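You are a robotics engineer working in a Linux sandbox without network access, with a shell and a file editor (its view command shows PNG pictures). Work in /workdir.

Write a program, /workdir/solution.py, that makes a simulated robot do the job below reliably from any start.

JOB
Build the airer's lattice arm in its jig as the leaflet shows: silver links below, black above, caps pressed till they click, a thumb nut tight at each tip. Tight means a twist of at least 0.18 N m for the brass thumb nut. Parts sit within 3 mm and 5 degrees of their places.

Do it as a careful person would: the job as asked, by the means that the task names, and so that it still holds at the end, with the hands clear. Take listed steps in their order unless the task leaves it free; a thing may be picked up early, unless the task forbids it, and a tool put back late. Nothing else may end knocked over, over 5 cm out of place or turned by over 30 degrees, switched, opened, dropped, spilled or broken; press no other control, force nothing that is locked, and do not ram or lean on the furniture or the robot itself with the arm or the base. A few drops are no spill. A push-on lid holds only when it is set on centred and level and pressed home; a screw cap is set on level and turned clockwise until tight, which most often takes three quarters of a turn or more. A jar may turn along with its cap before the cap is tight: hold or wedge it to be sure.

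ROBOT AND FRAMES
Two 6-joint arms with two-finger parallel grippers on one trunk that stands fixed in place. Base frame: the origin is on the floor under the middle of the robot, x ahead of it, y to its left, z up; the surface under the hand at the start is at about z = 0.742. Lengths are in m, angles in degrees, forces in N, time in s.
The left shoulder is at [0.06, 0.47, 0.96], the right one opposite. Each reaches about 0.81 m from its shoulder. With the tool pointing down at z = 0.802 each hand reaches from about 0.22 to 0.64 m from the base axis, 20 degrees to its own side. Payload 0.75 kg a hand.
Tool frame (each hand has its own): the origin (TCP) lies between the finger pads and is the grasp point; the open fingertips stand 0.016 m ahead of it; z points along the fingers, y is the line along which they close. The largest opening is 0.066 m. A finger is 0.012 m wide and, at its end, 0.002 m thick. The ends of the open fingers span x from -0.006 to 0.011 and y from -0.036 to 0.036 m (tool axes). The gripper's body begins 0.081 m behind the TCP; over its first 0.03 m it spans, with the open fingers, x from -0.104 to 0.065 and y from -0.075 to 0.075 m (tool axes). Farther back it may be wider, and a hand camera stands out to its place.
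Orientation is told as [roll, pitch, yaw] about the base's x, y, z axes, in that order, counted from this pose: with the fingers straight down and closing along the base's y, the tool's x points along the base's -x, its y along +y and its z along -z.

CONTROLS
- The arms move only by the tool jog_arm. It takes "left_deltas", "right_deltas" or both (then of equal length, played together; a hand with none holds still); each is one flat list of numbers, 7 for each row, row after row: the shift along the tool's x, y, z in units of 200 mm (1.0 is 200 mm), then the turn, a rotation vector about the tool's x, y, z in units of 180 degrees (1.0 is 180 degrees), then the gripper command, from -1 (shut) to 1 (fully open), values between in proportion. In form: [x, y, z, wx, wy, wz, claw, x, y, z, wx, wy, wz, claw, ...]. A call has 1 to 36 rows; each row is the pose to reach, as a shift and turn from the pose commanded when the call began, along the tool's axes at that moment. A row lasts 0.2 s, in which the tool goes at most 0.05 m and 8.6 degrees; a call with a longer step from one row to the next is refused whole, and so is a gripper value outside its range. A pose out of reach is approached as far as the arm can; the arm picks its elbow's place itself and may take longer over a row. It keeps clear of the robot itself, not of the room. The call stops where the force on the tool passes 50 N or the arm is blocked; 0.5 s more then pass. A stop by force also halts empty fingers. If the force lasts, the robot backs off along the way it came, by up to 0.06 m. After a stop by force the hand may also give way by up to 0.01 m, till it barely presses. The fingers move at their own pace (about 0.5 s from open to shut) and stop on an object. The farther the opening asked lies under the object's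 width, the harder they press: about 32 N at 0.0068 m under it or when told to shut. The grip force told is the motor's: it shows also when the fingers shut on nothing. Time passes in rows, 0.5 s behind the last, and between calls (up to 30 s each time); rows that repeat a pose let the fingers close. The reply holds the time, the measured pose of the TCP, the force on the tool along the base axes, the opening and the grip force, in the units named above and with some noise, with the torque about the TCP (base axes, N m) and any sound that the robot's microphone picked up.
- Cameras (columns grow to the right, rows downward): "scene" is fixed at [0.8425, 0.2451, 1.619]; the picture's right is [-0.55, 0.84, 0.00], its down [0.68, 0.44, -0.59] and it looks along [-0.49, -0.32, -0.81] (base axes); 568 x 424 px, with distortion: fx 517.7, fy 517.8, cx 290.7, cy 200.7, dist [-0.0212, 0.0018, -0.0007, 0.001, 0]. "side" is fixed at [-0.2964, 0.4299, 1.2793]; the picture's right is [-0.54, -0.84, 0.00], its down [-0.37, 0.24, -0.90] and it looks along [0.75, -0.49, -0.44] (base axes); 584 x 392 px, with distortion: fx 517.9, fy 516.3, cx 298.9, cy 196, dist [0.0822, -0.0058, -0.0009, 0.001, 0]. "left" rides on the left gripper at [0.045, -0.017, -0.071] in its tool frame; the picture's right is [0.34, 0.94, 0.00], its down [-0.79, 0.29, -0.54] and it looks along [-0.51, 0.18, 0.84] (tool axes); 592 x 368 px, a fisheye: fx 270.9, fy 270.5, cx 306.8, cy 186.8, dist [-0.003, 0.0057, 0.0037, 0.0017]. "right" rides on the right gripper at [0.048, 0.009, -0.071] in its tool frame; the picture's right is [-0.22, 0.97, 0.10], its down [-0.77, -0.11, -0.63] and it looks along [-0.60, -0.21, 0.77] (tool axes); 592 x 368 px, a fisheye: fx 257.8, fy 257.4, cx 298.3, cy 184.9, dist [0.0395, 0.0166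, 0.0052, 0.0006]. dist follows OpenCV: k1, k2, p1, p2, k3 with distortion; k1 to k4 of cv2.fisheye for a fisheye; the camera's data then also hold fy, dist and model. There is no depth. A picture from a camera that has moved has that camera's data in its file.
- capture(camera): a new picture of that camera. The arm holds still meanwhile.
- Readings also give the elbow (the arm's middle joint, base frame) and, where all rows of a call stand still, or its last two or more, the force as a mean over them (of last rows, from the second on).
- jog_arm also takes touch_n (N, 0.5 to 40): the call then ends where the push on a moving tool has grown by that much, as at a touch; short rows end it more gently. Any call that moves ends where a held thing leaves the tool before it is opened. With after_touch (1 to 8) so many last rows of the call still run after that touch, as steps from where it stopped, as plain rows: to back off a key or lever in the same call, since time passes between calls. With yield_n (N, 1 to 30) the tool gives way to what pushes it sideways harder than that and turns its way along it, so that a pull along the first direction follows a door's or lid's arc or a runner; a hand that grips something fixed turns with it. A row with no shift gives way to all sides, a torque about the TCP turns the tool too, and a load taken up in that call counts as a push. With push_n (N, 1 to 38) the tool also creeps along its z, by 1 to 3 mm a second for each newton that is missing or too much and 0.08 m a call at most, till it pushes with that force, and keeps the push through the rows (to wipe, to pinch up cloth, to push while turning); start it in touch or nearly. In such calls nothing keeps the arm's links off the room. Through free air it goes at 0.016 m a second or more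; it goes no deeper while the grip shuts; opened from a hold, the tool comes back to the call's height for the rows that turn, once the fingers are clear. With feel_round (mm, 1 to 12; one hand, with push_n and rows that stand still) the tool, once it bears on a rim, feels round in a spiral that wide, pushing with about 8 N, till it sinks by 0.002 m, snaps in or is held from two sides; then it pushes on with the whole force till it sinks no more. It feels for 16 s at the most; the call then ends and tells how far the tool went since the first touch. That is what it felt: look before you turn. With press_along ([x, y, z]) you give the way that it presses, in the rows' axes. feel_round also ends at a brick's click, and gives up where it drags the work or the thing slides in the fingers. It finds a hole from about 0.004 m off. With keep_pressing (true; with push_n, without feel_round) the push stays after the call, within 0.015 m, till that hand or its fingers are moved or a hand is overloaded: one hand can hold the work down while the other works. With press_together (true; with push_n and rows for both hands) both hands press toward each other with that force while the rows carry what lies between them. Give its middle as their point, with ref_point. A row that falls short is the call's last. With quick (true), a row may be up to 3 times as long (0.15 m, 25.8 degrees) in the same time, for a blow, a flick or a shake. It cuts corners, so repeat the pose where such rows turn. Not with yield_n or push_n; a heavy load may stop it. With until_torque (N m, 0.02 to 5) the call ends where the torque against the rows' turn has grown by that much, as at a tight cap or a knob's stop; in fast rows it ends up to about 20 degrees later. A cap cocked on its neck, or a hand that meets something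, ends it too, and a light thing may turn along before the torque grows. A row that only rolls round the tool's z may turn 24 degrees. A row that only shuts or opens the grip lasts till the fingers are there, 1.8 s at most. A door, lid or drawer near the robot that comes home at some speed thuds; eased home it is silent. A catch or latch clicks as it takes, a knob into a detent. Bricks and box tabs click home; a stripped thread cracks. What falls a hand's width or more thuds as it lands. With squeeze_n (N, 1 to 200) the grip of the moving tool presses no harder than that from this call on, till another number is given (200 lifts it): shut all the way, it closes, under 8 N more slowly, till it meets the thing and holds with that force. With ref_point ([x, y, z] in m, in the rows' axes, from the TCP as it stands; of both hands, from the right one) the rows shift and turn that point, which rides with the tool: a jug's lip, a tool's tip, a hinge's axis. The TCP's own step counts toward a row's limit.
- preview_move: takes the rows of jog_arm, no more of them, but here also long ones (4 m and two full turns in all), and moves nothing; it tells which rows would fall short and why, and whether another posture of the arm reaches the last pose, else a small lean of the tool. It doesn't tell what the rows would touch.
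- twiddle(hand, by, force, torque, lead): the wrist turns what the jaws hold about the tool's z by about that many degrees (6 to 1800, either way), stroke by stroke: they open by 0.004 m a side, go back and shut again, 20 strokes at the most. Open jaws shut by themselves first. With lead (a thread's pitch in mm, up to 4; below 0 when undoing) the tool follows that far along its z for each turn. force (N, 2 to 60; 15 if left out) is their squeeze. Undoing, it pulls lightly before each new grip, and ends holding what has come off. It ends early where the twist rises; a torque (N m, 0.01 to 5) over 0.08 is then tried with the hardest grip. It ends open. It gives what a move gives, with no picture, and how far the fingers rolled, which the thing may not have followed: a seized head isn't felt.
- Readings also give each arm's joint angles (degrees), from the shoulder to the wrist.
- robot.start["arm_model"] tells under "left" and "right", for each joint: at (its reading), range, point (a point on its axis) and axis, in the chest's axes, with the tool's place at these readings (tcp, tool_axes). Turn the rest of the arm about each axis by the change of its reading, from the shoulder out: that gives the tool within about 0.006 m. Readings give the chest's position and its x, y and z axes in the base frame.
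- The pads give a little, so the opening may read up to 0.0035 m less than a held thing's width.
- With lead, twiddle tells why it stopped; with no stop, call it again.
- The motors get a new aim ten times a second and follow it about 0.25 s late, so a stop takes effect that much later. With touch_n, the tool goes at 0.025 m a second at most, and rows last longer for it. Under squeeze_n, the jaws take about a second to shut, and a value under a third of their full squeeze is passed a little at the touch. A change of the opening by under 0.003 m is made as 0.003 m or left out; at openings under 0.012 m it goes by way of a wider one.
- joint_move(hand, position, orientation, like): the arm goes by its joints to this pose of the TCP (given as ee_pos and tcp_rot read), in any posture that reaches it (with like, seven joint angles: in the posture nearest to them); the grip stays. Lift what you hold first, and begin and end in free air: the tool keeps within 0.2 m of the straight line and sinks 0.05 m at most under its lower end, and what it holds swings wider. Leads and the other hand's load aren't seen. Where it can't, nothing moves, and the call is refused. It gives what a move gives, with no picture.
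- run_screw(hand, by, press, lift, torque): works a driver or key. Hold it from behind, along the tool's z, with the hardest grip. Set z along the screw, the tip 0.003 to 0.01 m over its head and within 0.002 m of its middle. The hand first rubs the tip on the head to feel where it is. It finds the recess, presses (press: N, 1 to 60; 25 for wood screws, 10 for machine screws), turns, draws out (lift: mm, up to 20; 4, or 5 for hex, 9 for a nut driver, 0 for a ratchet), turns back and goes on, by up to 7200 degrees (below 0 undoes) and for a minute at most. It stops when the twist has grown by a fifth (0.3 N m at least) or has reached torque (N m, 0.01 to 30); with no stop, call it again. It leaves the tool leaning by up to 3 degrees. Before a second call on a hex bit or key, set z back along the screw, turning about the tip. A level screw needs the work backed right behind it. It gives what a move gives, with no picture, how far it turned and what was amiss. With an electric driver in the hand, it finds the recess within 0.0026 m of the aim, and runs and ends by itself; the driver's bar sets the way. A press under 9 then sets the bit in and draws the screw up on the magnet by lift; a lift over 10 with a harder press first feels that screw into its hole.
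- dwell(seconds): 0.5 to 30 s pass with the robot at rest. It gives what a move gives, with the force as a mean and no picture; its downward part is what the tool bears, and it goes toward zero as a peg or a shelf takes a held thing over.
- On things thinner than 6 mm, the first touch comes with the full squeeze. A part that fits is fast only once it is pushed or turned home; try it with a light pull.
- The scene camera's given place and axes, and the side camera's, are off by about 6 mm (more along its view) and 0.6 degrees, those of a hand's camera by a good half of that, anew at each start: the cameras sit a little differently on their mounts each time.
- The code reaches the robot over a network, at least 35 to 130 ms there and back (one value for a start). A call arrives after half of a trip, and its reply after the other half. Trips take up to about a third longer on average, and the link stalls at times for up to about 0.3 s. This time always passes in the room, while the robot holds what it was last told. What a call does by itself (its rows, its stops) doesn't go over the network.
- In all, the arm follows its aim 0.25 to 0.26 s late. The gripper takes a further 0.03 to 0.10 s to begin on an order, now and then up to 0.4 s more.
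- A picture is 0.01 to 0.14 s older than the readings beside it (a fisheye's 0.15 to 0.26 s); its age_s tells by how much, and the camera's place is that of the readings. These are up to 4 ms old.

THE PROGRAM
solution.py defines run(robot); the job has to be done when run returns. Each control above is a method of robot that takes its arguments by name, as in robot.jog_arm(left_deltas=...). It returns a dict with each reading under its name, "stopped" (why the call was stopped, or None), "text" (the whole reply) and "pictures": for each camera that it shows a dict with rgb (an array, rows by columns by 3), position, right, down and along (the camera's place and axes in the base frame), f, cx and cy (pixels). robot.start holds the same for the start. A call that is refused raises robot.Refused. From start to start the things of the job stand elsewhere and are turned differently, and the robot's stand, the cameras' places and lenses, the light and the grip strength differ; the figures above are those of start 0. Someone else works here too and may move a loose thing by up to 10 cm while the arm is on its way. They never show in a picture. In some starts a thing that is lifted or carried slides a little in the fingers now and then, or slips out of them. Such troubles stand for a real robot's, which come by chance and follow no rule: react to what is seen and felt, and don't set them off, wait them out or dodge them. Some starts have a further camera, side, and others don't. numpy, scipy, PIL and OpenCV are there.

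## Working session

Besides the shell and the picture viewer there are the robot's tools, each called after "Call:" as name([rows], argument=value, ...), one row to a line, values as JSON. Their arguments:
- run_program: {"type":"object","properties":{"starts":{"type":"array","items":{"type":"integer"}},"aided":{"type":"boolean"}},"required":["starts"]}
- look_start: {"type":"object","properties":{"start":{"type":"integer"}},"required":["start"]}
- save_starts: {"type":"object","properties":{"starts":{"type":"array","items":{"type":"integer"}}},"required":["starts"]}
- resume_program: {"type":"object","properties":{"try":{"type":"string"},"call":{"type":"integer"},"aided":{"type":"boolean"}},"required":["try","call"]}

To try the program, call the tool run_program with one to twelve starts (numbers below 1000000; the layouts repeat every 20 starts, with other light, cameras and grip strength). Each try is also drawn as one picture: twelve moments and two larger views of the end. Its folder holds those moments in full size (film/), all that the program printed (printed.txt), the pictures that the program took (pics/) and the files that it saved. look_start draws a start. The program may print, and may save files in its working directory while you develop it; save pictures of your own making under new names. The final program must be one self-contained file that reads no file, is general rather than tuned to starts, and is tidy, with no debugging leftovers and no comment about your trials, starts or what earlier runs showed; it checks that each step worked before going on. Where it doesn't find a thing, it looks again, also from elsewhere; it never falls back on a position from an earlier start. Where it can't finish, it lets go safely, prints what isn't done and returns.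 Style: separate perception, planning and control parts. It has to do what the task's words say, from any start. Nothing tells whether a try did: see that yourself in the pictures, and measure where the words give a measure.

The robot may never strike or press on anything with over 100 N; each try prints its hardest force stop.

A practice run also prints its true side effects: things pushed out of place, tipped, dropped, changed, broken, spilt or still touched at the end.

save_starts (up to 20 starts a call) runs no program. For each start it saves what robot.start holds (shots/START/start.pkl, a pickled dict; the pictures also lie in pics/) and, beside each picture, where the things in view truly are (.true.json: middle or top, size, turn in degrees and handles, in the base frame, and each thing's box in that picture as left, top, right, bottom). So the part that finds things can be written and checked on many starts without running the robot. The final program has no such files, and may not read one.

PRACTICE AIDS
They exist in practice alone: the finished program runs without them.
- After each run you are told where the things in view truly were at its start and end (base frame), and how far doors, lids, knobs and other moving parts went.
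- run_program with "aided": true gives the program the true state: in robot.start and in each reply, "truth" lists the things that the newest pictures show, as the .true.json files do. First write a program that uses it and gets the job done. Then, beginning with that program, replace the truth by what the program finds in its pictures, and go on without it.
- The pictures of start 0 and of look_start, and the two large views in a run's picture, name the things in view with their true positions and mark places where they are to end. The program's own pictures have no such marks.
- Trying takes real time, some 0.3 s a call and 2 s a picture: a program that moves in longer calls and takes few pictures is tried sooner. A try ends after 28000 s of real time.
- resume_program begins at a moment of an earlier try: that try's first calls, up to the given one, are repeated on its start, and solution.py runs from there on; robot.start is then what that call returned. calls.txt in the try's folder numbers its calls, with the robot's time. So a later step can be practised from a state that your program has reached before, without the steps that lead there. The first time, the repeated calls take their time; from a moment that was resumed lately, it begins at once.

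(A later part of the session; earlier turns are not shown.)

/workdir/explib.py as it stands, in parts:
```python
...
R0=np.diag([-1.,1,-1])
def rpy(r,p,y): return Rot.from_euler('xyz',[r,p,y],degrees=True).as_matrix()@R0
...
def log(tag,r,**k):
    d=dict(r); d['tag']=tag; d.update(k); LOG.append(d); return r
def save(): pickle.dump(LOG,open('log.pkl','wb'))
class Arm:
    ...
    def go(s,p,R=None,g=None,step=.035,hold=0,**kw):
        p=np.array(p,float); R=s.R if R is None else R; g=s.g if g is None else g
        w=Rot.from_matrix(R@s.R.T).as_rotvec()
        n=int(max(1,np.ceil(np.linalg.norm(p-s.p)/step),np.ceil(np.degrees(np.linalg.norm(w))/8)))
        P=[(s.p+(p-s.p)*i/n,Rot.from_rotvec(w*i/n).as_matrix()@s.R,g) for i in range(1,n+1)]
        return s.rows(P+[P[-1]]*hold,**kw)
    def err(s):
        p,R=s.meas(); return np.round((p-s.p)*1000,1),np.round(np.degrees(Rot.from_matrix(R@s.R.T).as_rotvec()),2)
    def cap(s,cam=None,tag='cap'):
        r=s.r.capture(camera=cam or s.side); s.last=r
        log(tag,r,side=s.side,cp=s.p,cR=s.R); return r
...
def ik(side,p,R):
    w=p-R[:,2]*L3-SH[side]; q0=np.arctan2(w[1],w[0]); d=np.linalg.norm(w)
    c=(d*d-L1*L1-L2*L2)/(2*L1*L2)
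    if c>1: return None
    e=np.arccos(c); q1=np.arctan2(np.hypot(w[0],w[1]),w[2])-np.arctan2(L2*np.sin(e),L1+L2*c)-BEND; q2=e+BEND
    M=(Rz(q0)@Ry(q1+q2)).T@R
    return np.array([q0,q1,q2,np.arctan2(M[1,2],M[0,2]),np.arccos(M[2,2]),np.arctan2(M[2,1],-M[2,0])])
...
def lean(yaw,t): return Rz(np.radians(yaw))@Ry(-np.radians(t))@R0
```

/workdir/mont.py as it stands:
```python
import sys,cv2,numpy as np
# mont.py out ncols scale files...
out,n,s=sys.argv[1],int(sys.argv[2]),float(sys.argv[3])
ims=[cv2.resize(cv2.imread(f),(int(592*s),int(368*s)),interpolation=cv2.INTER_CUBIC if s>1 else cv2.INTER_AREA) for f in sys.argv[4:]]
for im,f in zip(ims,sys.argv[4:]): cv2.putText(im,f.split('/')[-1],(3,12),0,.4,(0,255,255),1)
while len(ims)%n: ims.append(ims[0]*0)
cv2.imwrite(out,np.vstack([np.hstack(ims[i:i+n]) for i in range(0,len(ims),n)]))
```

```bash
cd /workdir; cat >> explib.py <<'E'
import cv2
def camR(c): 
    M=np.c_[c['right'],c['down'],c['along']]; u,_,v=np.linalg.svd(M); return u@v
def rays(c,uv):
    uv=np.asarray(uv,float).reshape(-1,1,2); K=np.array([[c['f'],0,c['cx']],[0,c['fy'],c['cy']],[0,0,1]])
    n=(cv2.fisheye.undistortPoints(uv,K,np.array(c['dist'])) if c['model']=='fisheye' else cv2.undistortPoints(uv,K,np.array(c['dist'])))[:,0]
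    return np.c_[n,np.ones(len(n))]
def onplane(c,uv,z):
    d=rays(c,uv)@camR(c).T; return c['position']+d*((z-c['position'][2])/d[:,2])[:,None]
def jm(A,p,R):
    e=Rot.from_matrix(R@R0).as_euler('xyz',degrees=True)
    r=A.r.joint_move(hand=A.side,position=[float(x) for x in p],orientation=[float(x) for x in e]); A.p,A.R,A.last=np.array(p,float),R,r
    return log('jm',r,side=A.side,cp=A.p,cR=A.R)
E
sed -i "s/r=s.r.capture(camera=cam or s.side); s.last=r/r=s.r.capture(camera=cam or s.side)/" explib.py
python3 -c "
from explib import *
s=pickle.load(open('shots/0/start.pkl','rb'));c=s['pictures']['scene']
uv=(np.array([(439,294),(552,275),(467,385),(586,370),(704,354),(622,468),(744,452),(863,435),(788,560),(913,541)])+.5)/3-.5+[60,120]
print(onplane(c,uv,.768).round(4))
uv=(np.array([(473,216),(993,476),(896,660),(353,361)])+.5)/3-.5+[60,120]
print(onplane(c,uv,.758).round(4))
uv=(np.array([(340,20),(1360,497),(70,295)])+.5)/3-.5+[60,120]
print(onplane(c,uv,.753).round(4))
"
cat > e3.py <<'E'
def run(robot):
    L=Arm(robot,'left'); Rr=Arm(robot,'right'); log('start',robot.start)
    jm(Rr,[.38,-.36,.92],lean(0,0)); jm(L,[.34,.1,.98],lean(0,0))
    def v(A,p,R,g=None):
        q=ik(A.side,np.array(p),R)
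        if q is None or q[2]<np.radians(20): print('far',p); return
        r=A.go(p,R,g,hold=2); print(A.side,p,A.err(),r['stopped'],r['time_s'],r[A.side+'_force'],r[A.side+'_gripper_width']); A.cap()
    v(L,[.53,0.07,.90],lean(-20,40))
    v(L,[.57,0.03,.87],lean(-25,50))
    v(L,[.56,-.04,.86],lean(-35,55))
    v(L,[.47,0.02,.90],lean(-40,20))
    v(L,[.47,0.02,.83],lean(-40,20))
    v(L,[.47,0.02,.805],lean(-40,30),0)
    v(L,[.45,0.11,.805],lean(-40,0),-.5)
    v(L,[.48,0.135,.805],lean(0,30),-1)
    v(L,[.48,0.135,.805],lean(0,-15),1)
    v(L,[.40,0.2,.85],lean(0,0),1)
    v(L,[.345,0.24,.815],lean(0,0),1)
    v(L,[.345,0.24,.81],lean(0,30),1)
    v(L,[.345,0.31,.81],lean(0,30),1)
    v(L,[.36,0.24,.815],lean(0,-20),1)
    v(L,[.43,0.24,.815],lean(90,0),0)
    v(L,[.43,0.22,.80],lean(90,35),1)
    v(L,[.43,0.22,.84],lean(90,0),1)
    v(L,[.31,0.167,.84],lean(0,0),1)
    v(L,[.31,0.167,.79],lean(0,-15),1)
    v(L,[.29,0.15,.79],lean(-90,30),1)
    v(L,[.305,0.065,.79],lean(-90,30),1)
    v(L,[.305,0.2,.92],lean(-30,0),1)
    v(Rr,[.37,-.31,.80],lean(0,0),1)
    v(Rr,[.37,-.31,.80],lean(0,-20),1)
    v(Rr,[.40,-.2,.88],lean(0,0),1)
    v(Rr,[.56,-.07,.87],lean(25,50))
    v(Rr,[.57,-.07,.94],lean(25,55))
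    save()
E
cat explib.py e3.py > solution.py
```

```text
[[ 0.4507 -0.2127  0.768 ]
 [ 0.3972 -0.1591  0.768 ]
 [ 0.4958 -0.1538  0.768 ]
 [ 0.4451 -0.0969  0.768 ]
 [ 0.3936 -0.0403  0.768 ]
 [ 0.4903 -0.0376  0.768 ]
 [ 0.4399  0.0192  0.768 ]
 [ 0.3892  0.0748  0.768 ]
 [ 0.4867  0.0792  0.768 ]
 [ 0.4355  0.1351  0.768 ]]
[[ 0.3817 -0.2394  0.758 ]
 [ 0.365   0.1544  0.758 ]
 [ 0.5017  0.1613  0.758 ]
 [ 0.5182 -0.2319  0.758 ]]
[[ 0.2854 -0.4455  0.753 ]
 [ 0.2513  0.3509  0.753 ]
 [ 0.5817 -0.4295  0.753 ]]
```

Call:
run_program(starts=[0], aided=true)

```text
start 0: the program ran to its end; ended at 61 s after 56 calls; force stops 0; side effects: none; picture: runs/005_start0/film.png
truly, at the start (base frame, m): long silver link middle [0.459, 0.272, 0.773], turned 99.0 degrees; long silver link middle [0.427, 0.278, 0.773], turned 100.0 degrees; short silver link middle [0.371, 0.268, 0.775], turned 57.0 degrees; short silver link middle [0.318, 0.274, 0.775], turned -93.0 degrees; long black link middle [0.49, -0.329, 0.769], turned 99.0 degrees; long black link middle [0.441, -0.324, 0.769], turned 92.0 degrees; short black link middle [0.396, -0.327, 0.769], turned -69.0 degrees; short black link middle [0.346, -0.329, 0.769], turned -104.0 degrees; red pivot cap middle [0.305, 0.079, 0.759], turned -165.0 degrees; red pivot cap middle [0.272, -0.043, 0.748], turned 62.0 degrees; red pivot cap middle [0.309, -0.052, 0.759], turned -50.0 degrees; red pivot cap middle [0.323, -0.123, 0.759], turned -29.0 degrees; red pivot cap middle [0.342, 0.038, 0.759], turned 68.0 degrees; red pivot cap middle [0.366, 0.012, 0.759], turned 56.0 degrees; brass thumb nut middle [0.29, 0.167, 0.759], turned 177.0 degrees; red pivot cap middle [0.344, -0.064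, 0.759], turned -175.0 degrees
truly, at the end (base frame, m): long silver link middle [0.459, 0.273, 0.773], turned 97.0 degrees; long silver link middle [0.425, 0.281, 0.773], turned 97.0 degrees; short silver link middle [0.38, 0.278, 0.776], turned 61.0 degrees; short silver link middle [0.318, 0.274, 0.775], turned -93.0 degrees; long black link middle [0.49, -0.329, 0.769], turned 99.0 degrees; long black link middle [0.441, -0.324, 0.769], turned 92.0 degrees; short black link middle [0.396, -0.327, 0.769], turned -69.0 degrees; short black link middle [0.346, -0.328, 0.769], turned -104.0 degrees; red pivot cap middle [0.305, 0.079, 0.759], turned -165.0 degrees; red pivot cap middle [0.272, -0.043, 0.748], turned 62.0 degrees; red pivot cap middle [0.309, -0.052, 0.759], turned -50.0 degrees; red pivot cap middle [0.323, -0.123, 0.759], turned -29.0 degrees; red pivot cap middle [0.342, 0.038, 0.759], turned 68.0 degrees; red pivot cap middle [0.366, 0.012, 0.759], turned 56.0 degrees; brass thumb nut middle [0.29, 0.167, 0.759], turned 177.0 degrees; red pivot cap middle [0.344, -0.064, 0.759], turned -175.0 degrees
2, 0.14])) None 13.3 [4.9, -4.8, 1.0] 0.033
left [0.45, 0.11, 0.805] (array([-4. ,  1.8, -8.9]), array([ 0.51,  0.61, -0.1 ])) None 15.3 [-7.9, 6.5, 1.0] 0.017
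left [0.48, 0.135, 0.805] (array([ -4.8,   5.2, -23.3]), array([1.76, 1.99, 0.27])) None 17.8 [5.5, -6.6, -2.8] 0.0
left [0.48, 0.135, 0.805] (array([-3.2,  2.4, -7.5]), array([ 0.58,  0.6 , -0.06])) None 20.1 [-10.8, 8.1, 0.5] 0.066
left [0.4, 0.2, 0.85] (array([ -5.3,   4. , -17.6]), array([1.3 , 2.1 , 0.08])) None 22.1 [6.7, -4.9, -1.4] 0.066
left [0.345, 0.24, 0.815] (array([ -5.1,   4.3, -12.4]), array([1.1 , 1.8 , 0.08])) None 23.8 [5.6, -4.1, -2.0] 0.066
left [0.345, 0.24, 0.81] (array([ -2.7,   5.7, -10.2]), array([1.4 , 1.2 , 0.39])) None 25.9 [3.1, -4.5, -2.6] 0.066
left [0.345, 0.31, 0.81] (array([-5.1,  3.1, -9.3]), array([ 1.05,  1.19, -0.01])) None 27.4 [2.8, -3.9, -3.5] 0.066
left [0.36, 0.24, 0.815] (array([-4.4,  1.7, -3.8]), array([ 0.47,  0.4 , -0.07])) None 30.0 [-6.1, 3.7, 0.9] 0.066
left [0.43, 0.24, 0.815] (array([ -7.8,   4.4, -13.5]), array([1.1 , 1.8 , 0.12])) None 33.6 [-2.6, 1.8, -1.1] 0.033
left [0.43, 0.22, 0.8] (array([-2.4,  2.2, -5.3]), array([0.2 , 0.74, 0.22])) None 35.7 [-6.6, 7.0, 2.0] 0.066
left [0.43, 0.22, 0.84] (array([ -5.9,   2.1, -18. ]), array([ 1.5 ,  2.  , -0.07])) None 37.8 [5.9, -4.4, -2.4] 0.066
left [0.31, 0.167, 0.84] (array([ -2.2,   3.3, -15.1]), array([1.7 , 1.5 , 0.28])) None 41.3 [5.4, -4.8, -3.2] 0.066
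left [0.31, 0.167, 0.79] (array([-2.9,  1.3, -3.6]), array([ 0.48,  0.4 , -0.23])) None 42.9 [-5.7, 5.0, 0.8] 0.066
left [0.29, 0.15, 0.79] (array([ -3.2,   2.1, -10.2]), array([ 1.1 ,  0.61, -0.04])) None 46.6 [2.1, -2.8, -3.7] 0.066
left [0.305, 0.065, 0.79] (array([-1. ,  4.5, -5.6]), array([0.6 , 0.26, 0.15])) None 48.3 [-2.7, 4.9, 2.2] 0.066
left [0.305, 0.2, 0.92] (array([ -4.4,   5. , -15.4]), array([ 1.84,  1.59, -0.12])) None 51.2 [-0.1, 0.6, -4.1] 0.066
right [0.37, -0.31, 0.8] (array([ 0.1, -3.8, -0.8]), array([-0.2,  0. ,  0. ])) None 53.1 [2.8, 0.3, 1.3] 0.066
right [0.37, -0.31, 0.8] (array([-4.6, -3. , -4.1]), array([-0.38,  0.3 ,  0.24])) None 54.8 [-5.6, -2.1, 0.5] 0.066
right [0.4, -0.2, 0.88] (array([ -6.8,  -5.4, -18.3]), array([-1.8 ,  2.6 , -0.06])) None 56.8 [-0.5, -1.9, -3.3] 0.066
right [0.56, -0.07, 0.87] (array([ -3.9,  -5.6, -10.5]), array([-1.01,  1.07, -0.33])) None 59.3 [-5.4, -5.4, 2.6] 0.066
right [0.57, -0.07, 0.94] (array([ -4.2,  -3. , -36.2]), array([-2.16,  2.74, -0.14])) None 61.0 [-1.1, -1.4, -3.4] 0.066
```

```bash
cd /workdir; D=$(ls -d runs/*|tail -1); python3 mont.py v/a.png 5 .65 $(ls $D/pics/*t.png | tail -n +3)
```

```text
(no output)
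```

View /workdir/v/a.png

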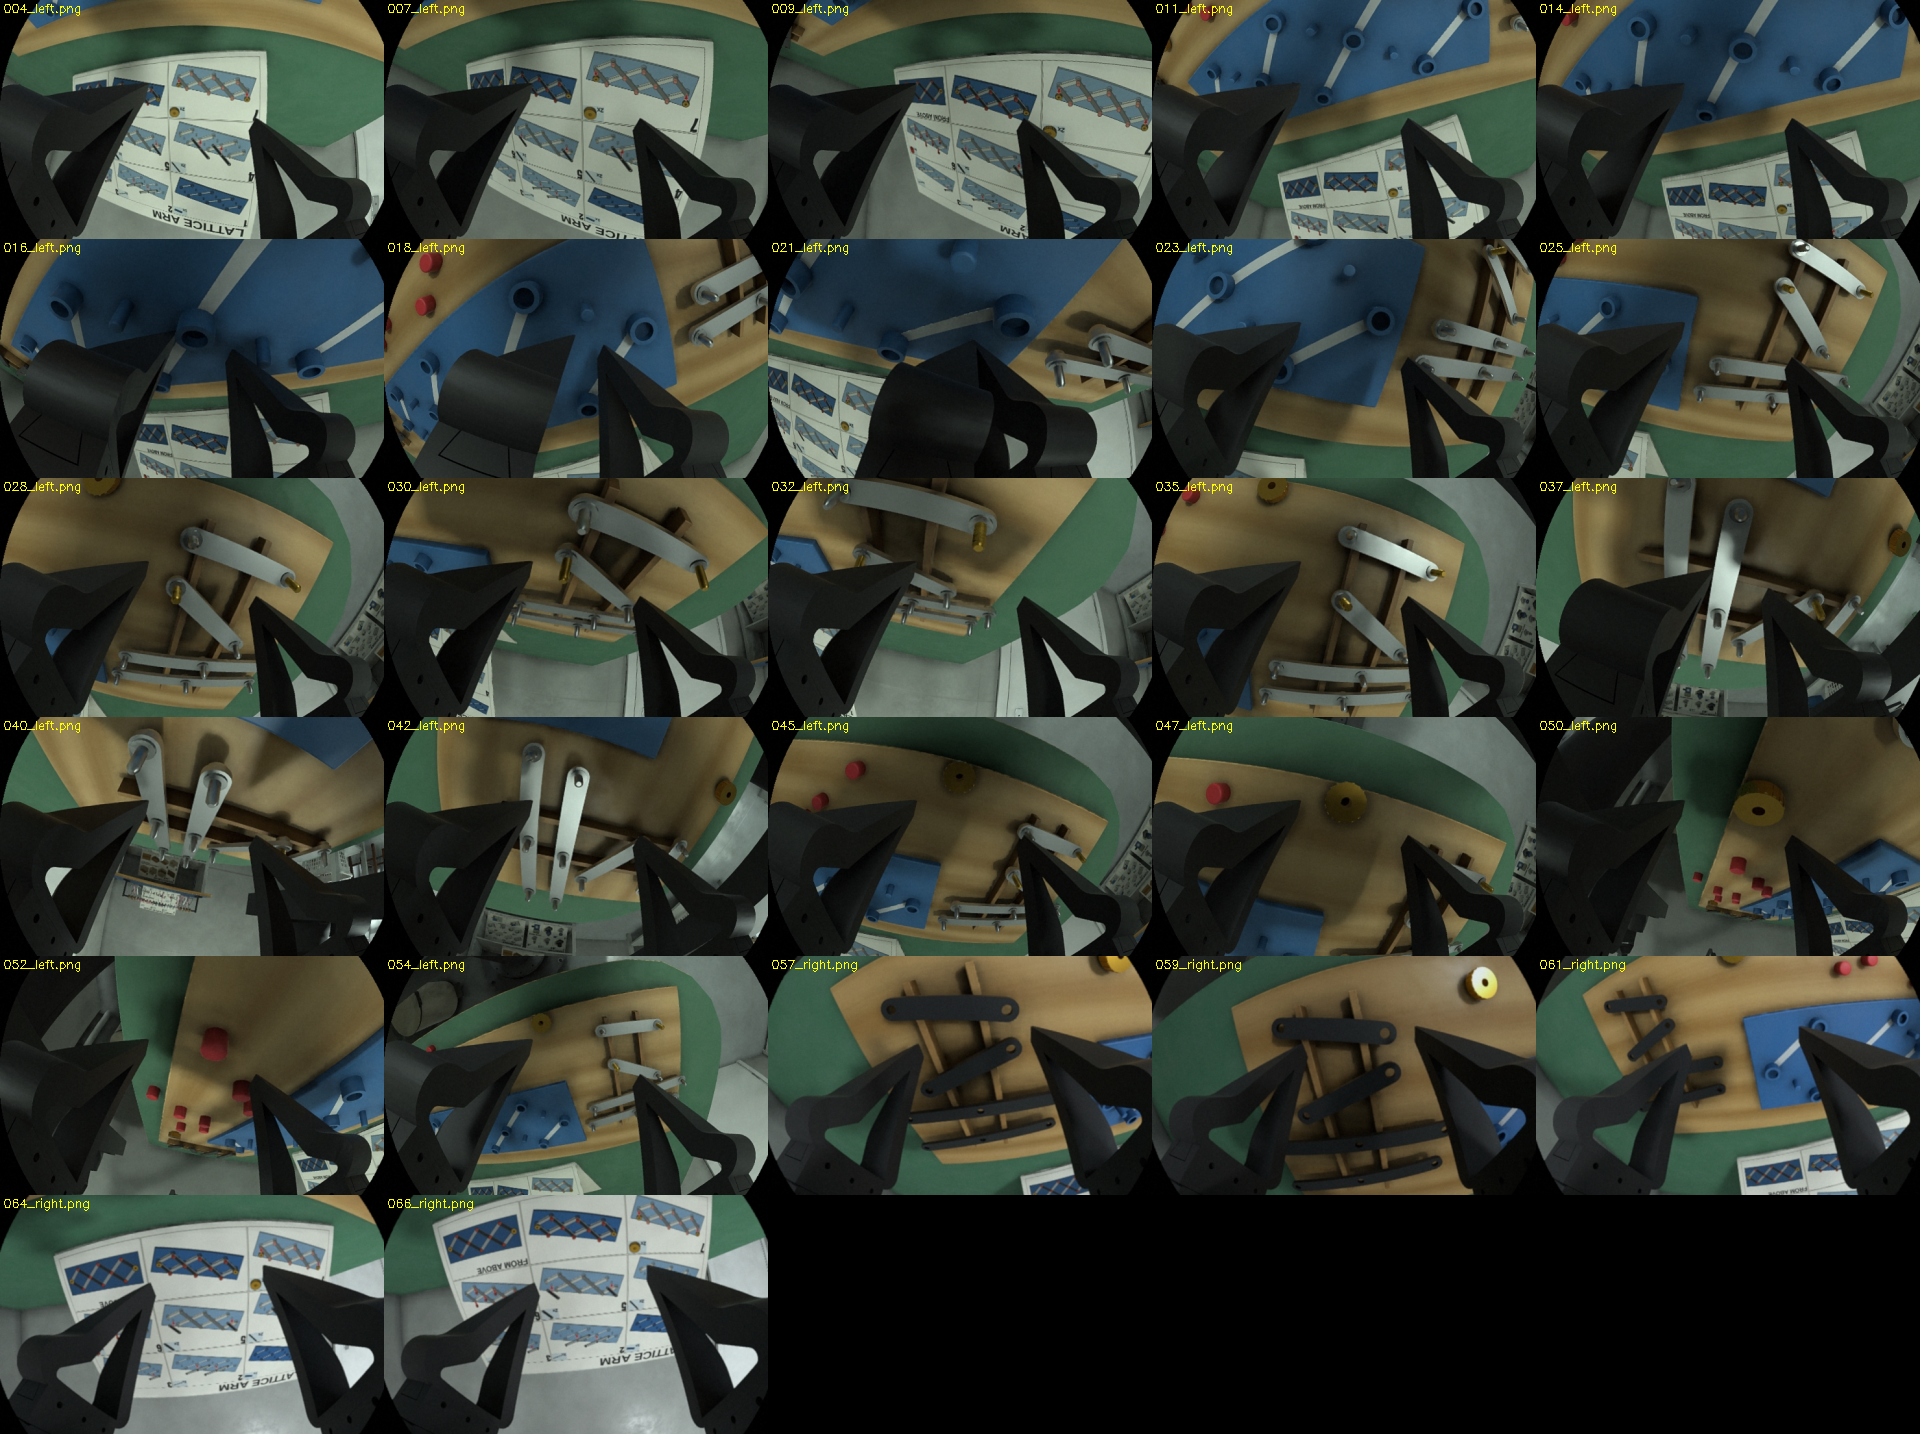

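```bash
cd /workdir; python3 -c "
import cv2,numpy as np
D='runs/005_start0/pics/'
def c(n,x,y,w,h,s,rot=False,g=.65):
    im=cv2.imread(D+n+'.png')[y:y+h,x:x+w]
    if rot: im=im[::-1,::-1]
    im=(255*(im/255.)**g).astype(np.uint8)
    return cv2.resize(im,None,fx=s,fy=s,interpolation=cv2.INTER_CUBIC)
a=np.hstack([c('066_right',60,0,450,300,2,True,1),c('007_left',120,40,450,300,2,True,1)])
b=np.hstack([c('016_left',255,90,90,90,5),c('018_left',170,45,90,90,5),c('032_left',280,35,90,90,5),c('040_left',285,60,90,90,5)])
d=np.hstack([c('050_left',298,88,90,90,5),c('052_left',285,90,90,90,5),c('057_right',320,40,90,90,5),c('047_left',255,88,90,90,5)])
cv2.imwrite('v/a.png',np.vstack([a,b,d]))
"
```

```text
(no output)
```

View /workdir/v/a.png

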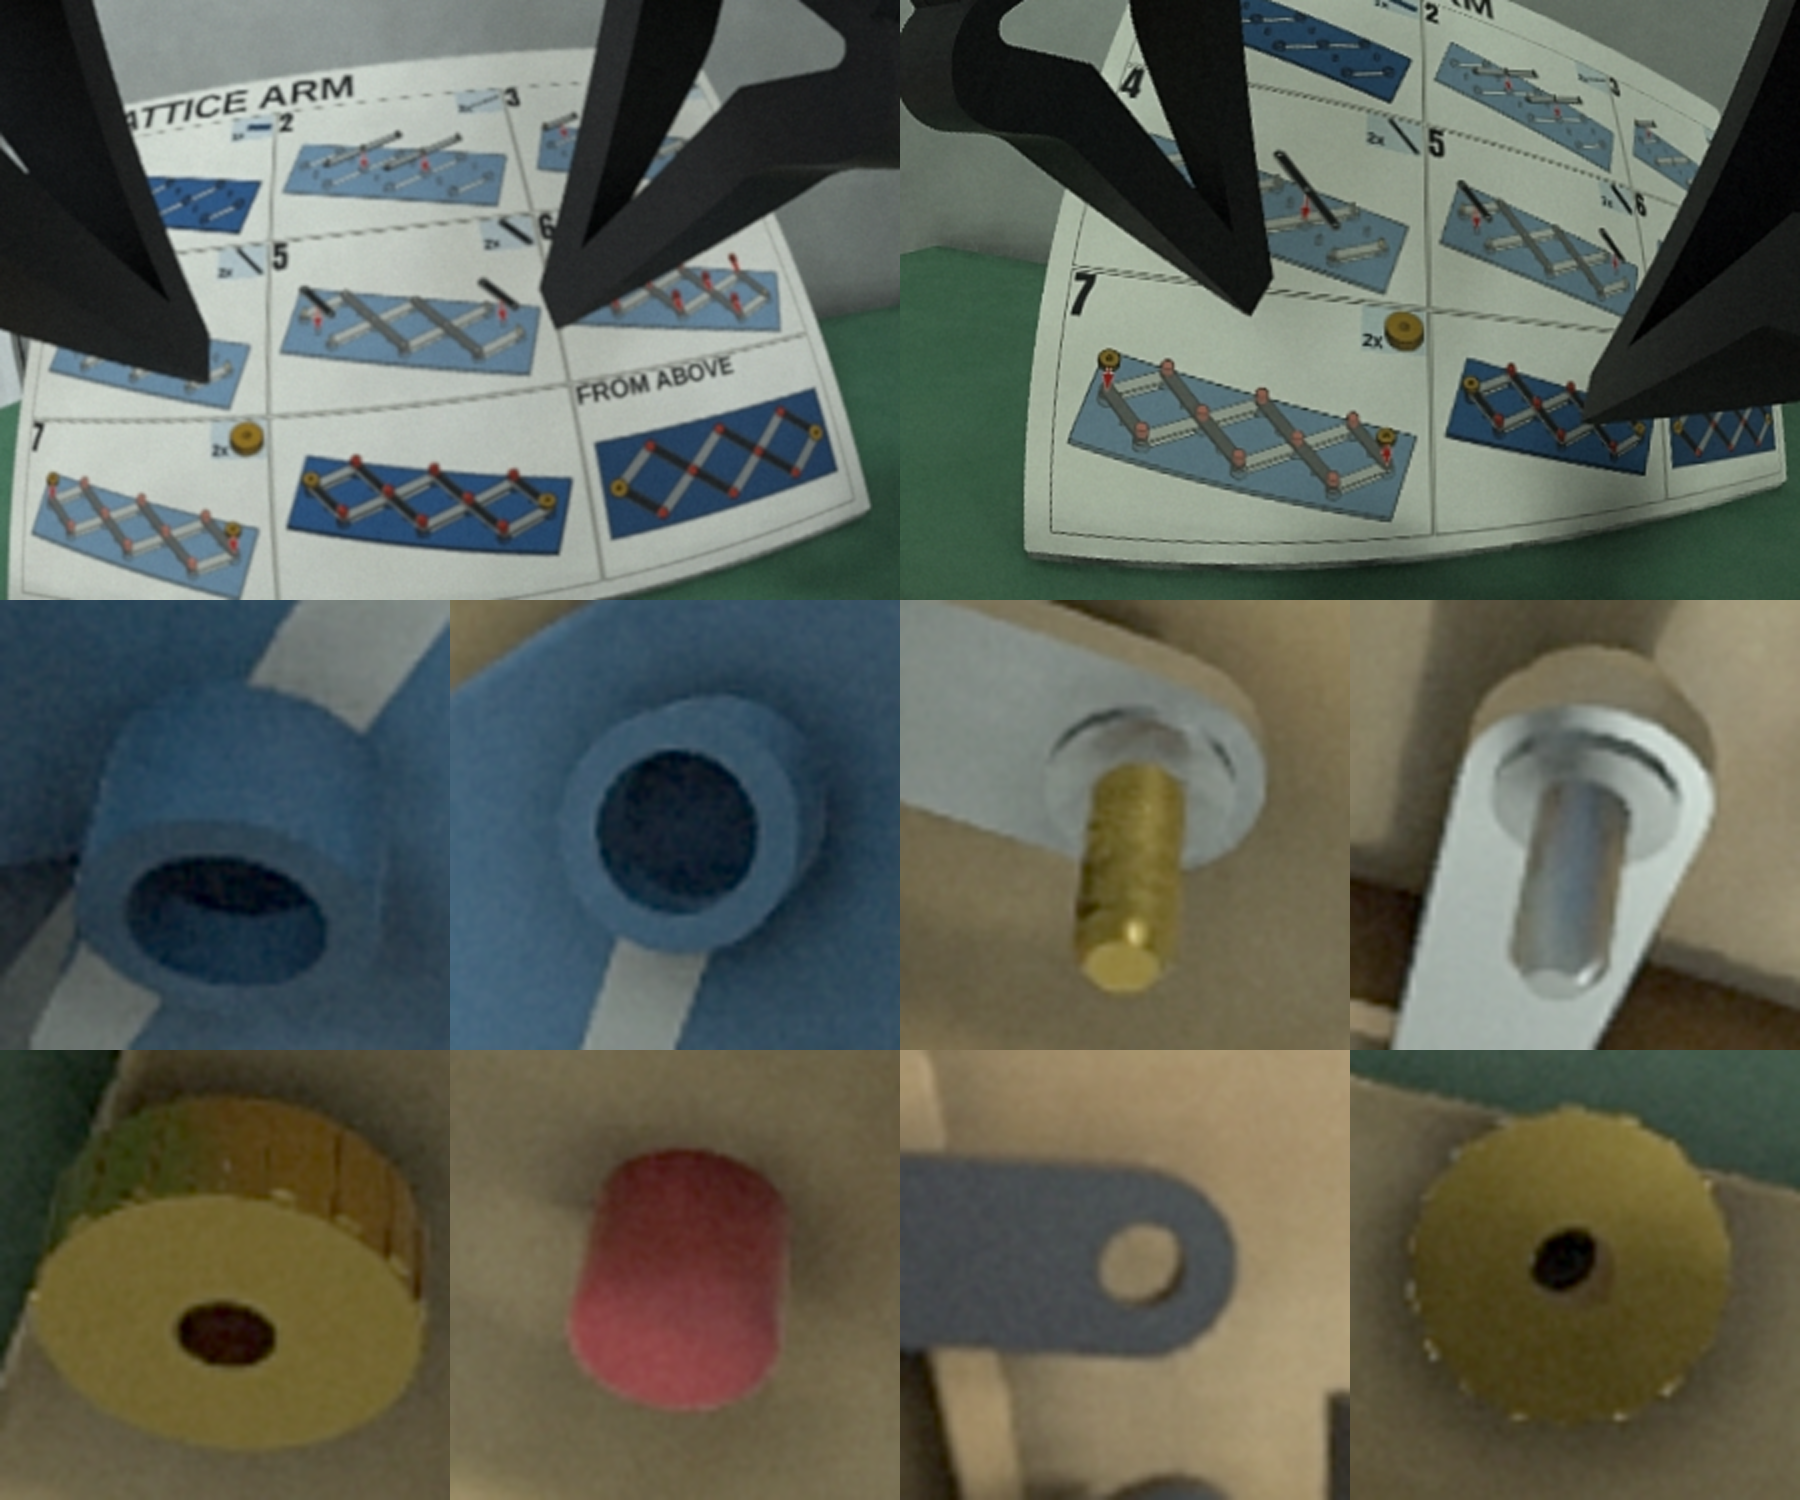

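```bash
cd /workdir
cat > t3.py <<'E'
from explib import *
np.set_printoptions(precision=1,suppress=True,linewidth=200)
s=pickle.load(open('shots/0/start.pkl','rb'))
def tool(s,side):
    c=dict(s['pictures'][side]);p=np.array(s[side+'_ee_pos']);R=rpy(*s[side+'_tcp_rot'])
    return c,R.T@(c['position']-p),R.T@camR(c)
for side,pts,ys in (('left',[(572,320),(562,378),(330,880),(515,415),(992,456),(960,505),(1000,880),(1014,560)],[-1]*4+[1]*4),('right',[(581,340),(600,385),(500,850),(548,440),(1018,268),(1014,322),(1200,850),(1062,372)],[-1]*4+[1]*4)):
    c,o,M=tool(s,side); d=rays(c,(np.array(pts)+.5)/2.5-.5)@M.T
    print(1000*(o+d*((np.array(ys)*.033-o[1])/d[:,1])[:,None]))
import cv2
ims=[]
for i in (1,5,9,10):
  s=pickle.load(open(f'shots/{i}/start.pkl','rb'))
  for side in('left','right'):
    im=s['pictures'][side]['rgb'][90:280,150:460,::-1]
    ims.append(cv2.resize((255*(im/255.)**.55).astype(np.uint8),None,fx=2,fy=2,interpolation=cv2.INTER_CUBIC))
cv2.imwrite('v/a.png',np.vstack([np.hstack(ims[0:3]),np.hstack(ims[3:6])]))
E
python3 t3.py
```

```text
[[  3.7 -33.   21.2]
 [ -7.8 -33.   24. ]
 [-13.  -33.  -55.9]
 [  0.6 -33.   -3.4]
 [  6.9  33.   14. ]
 [ -3.4  33.   14.8]
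 [-16.3  33.  -42.3]
 [  2.4  33.   -5.6]]
[[ 12.1 -33.   10.4]
 [  3.7 -33.   10.8]
 [-11.8 -33.  -55.2]
 [  7.8 -33.   -9.2]
 [  9.4  33.   18.6]
 [ -1.3  33.   21.5]
 [ -7.1  33.  -57.6]
 [  4.3  33.   -3.4]]
```

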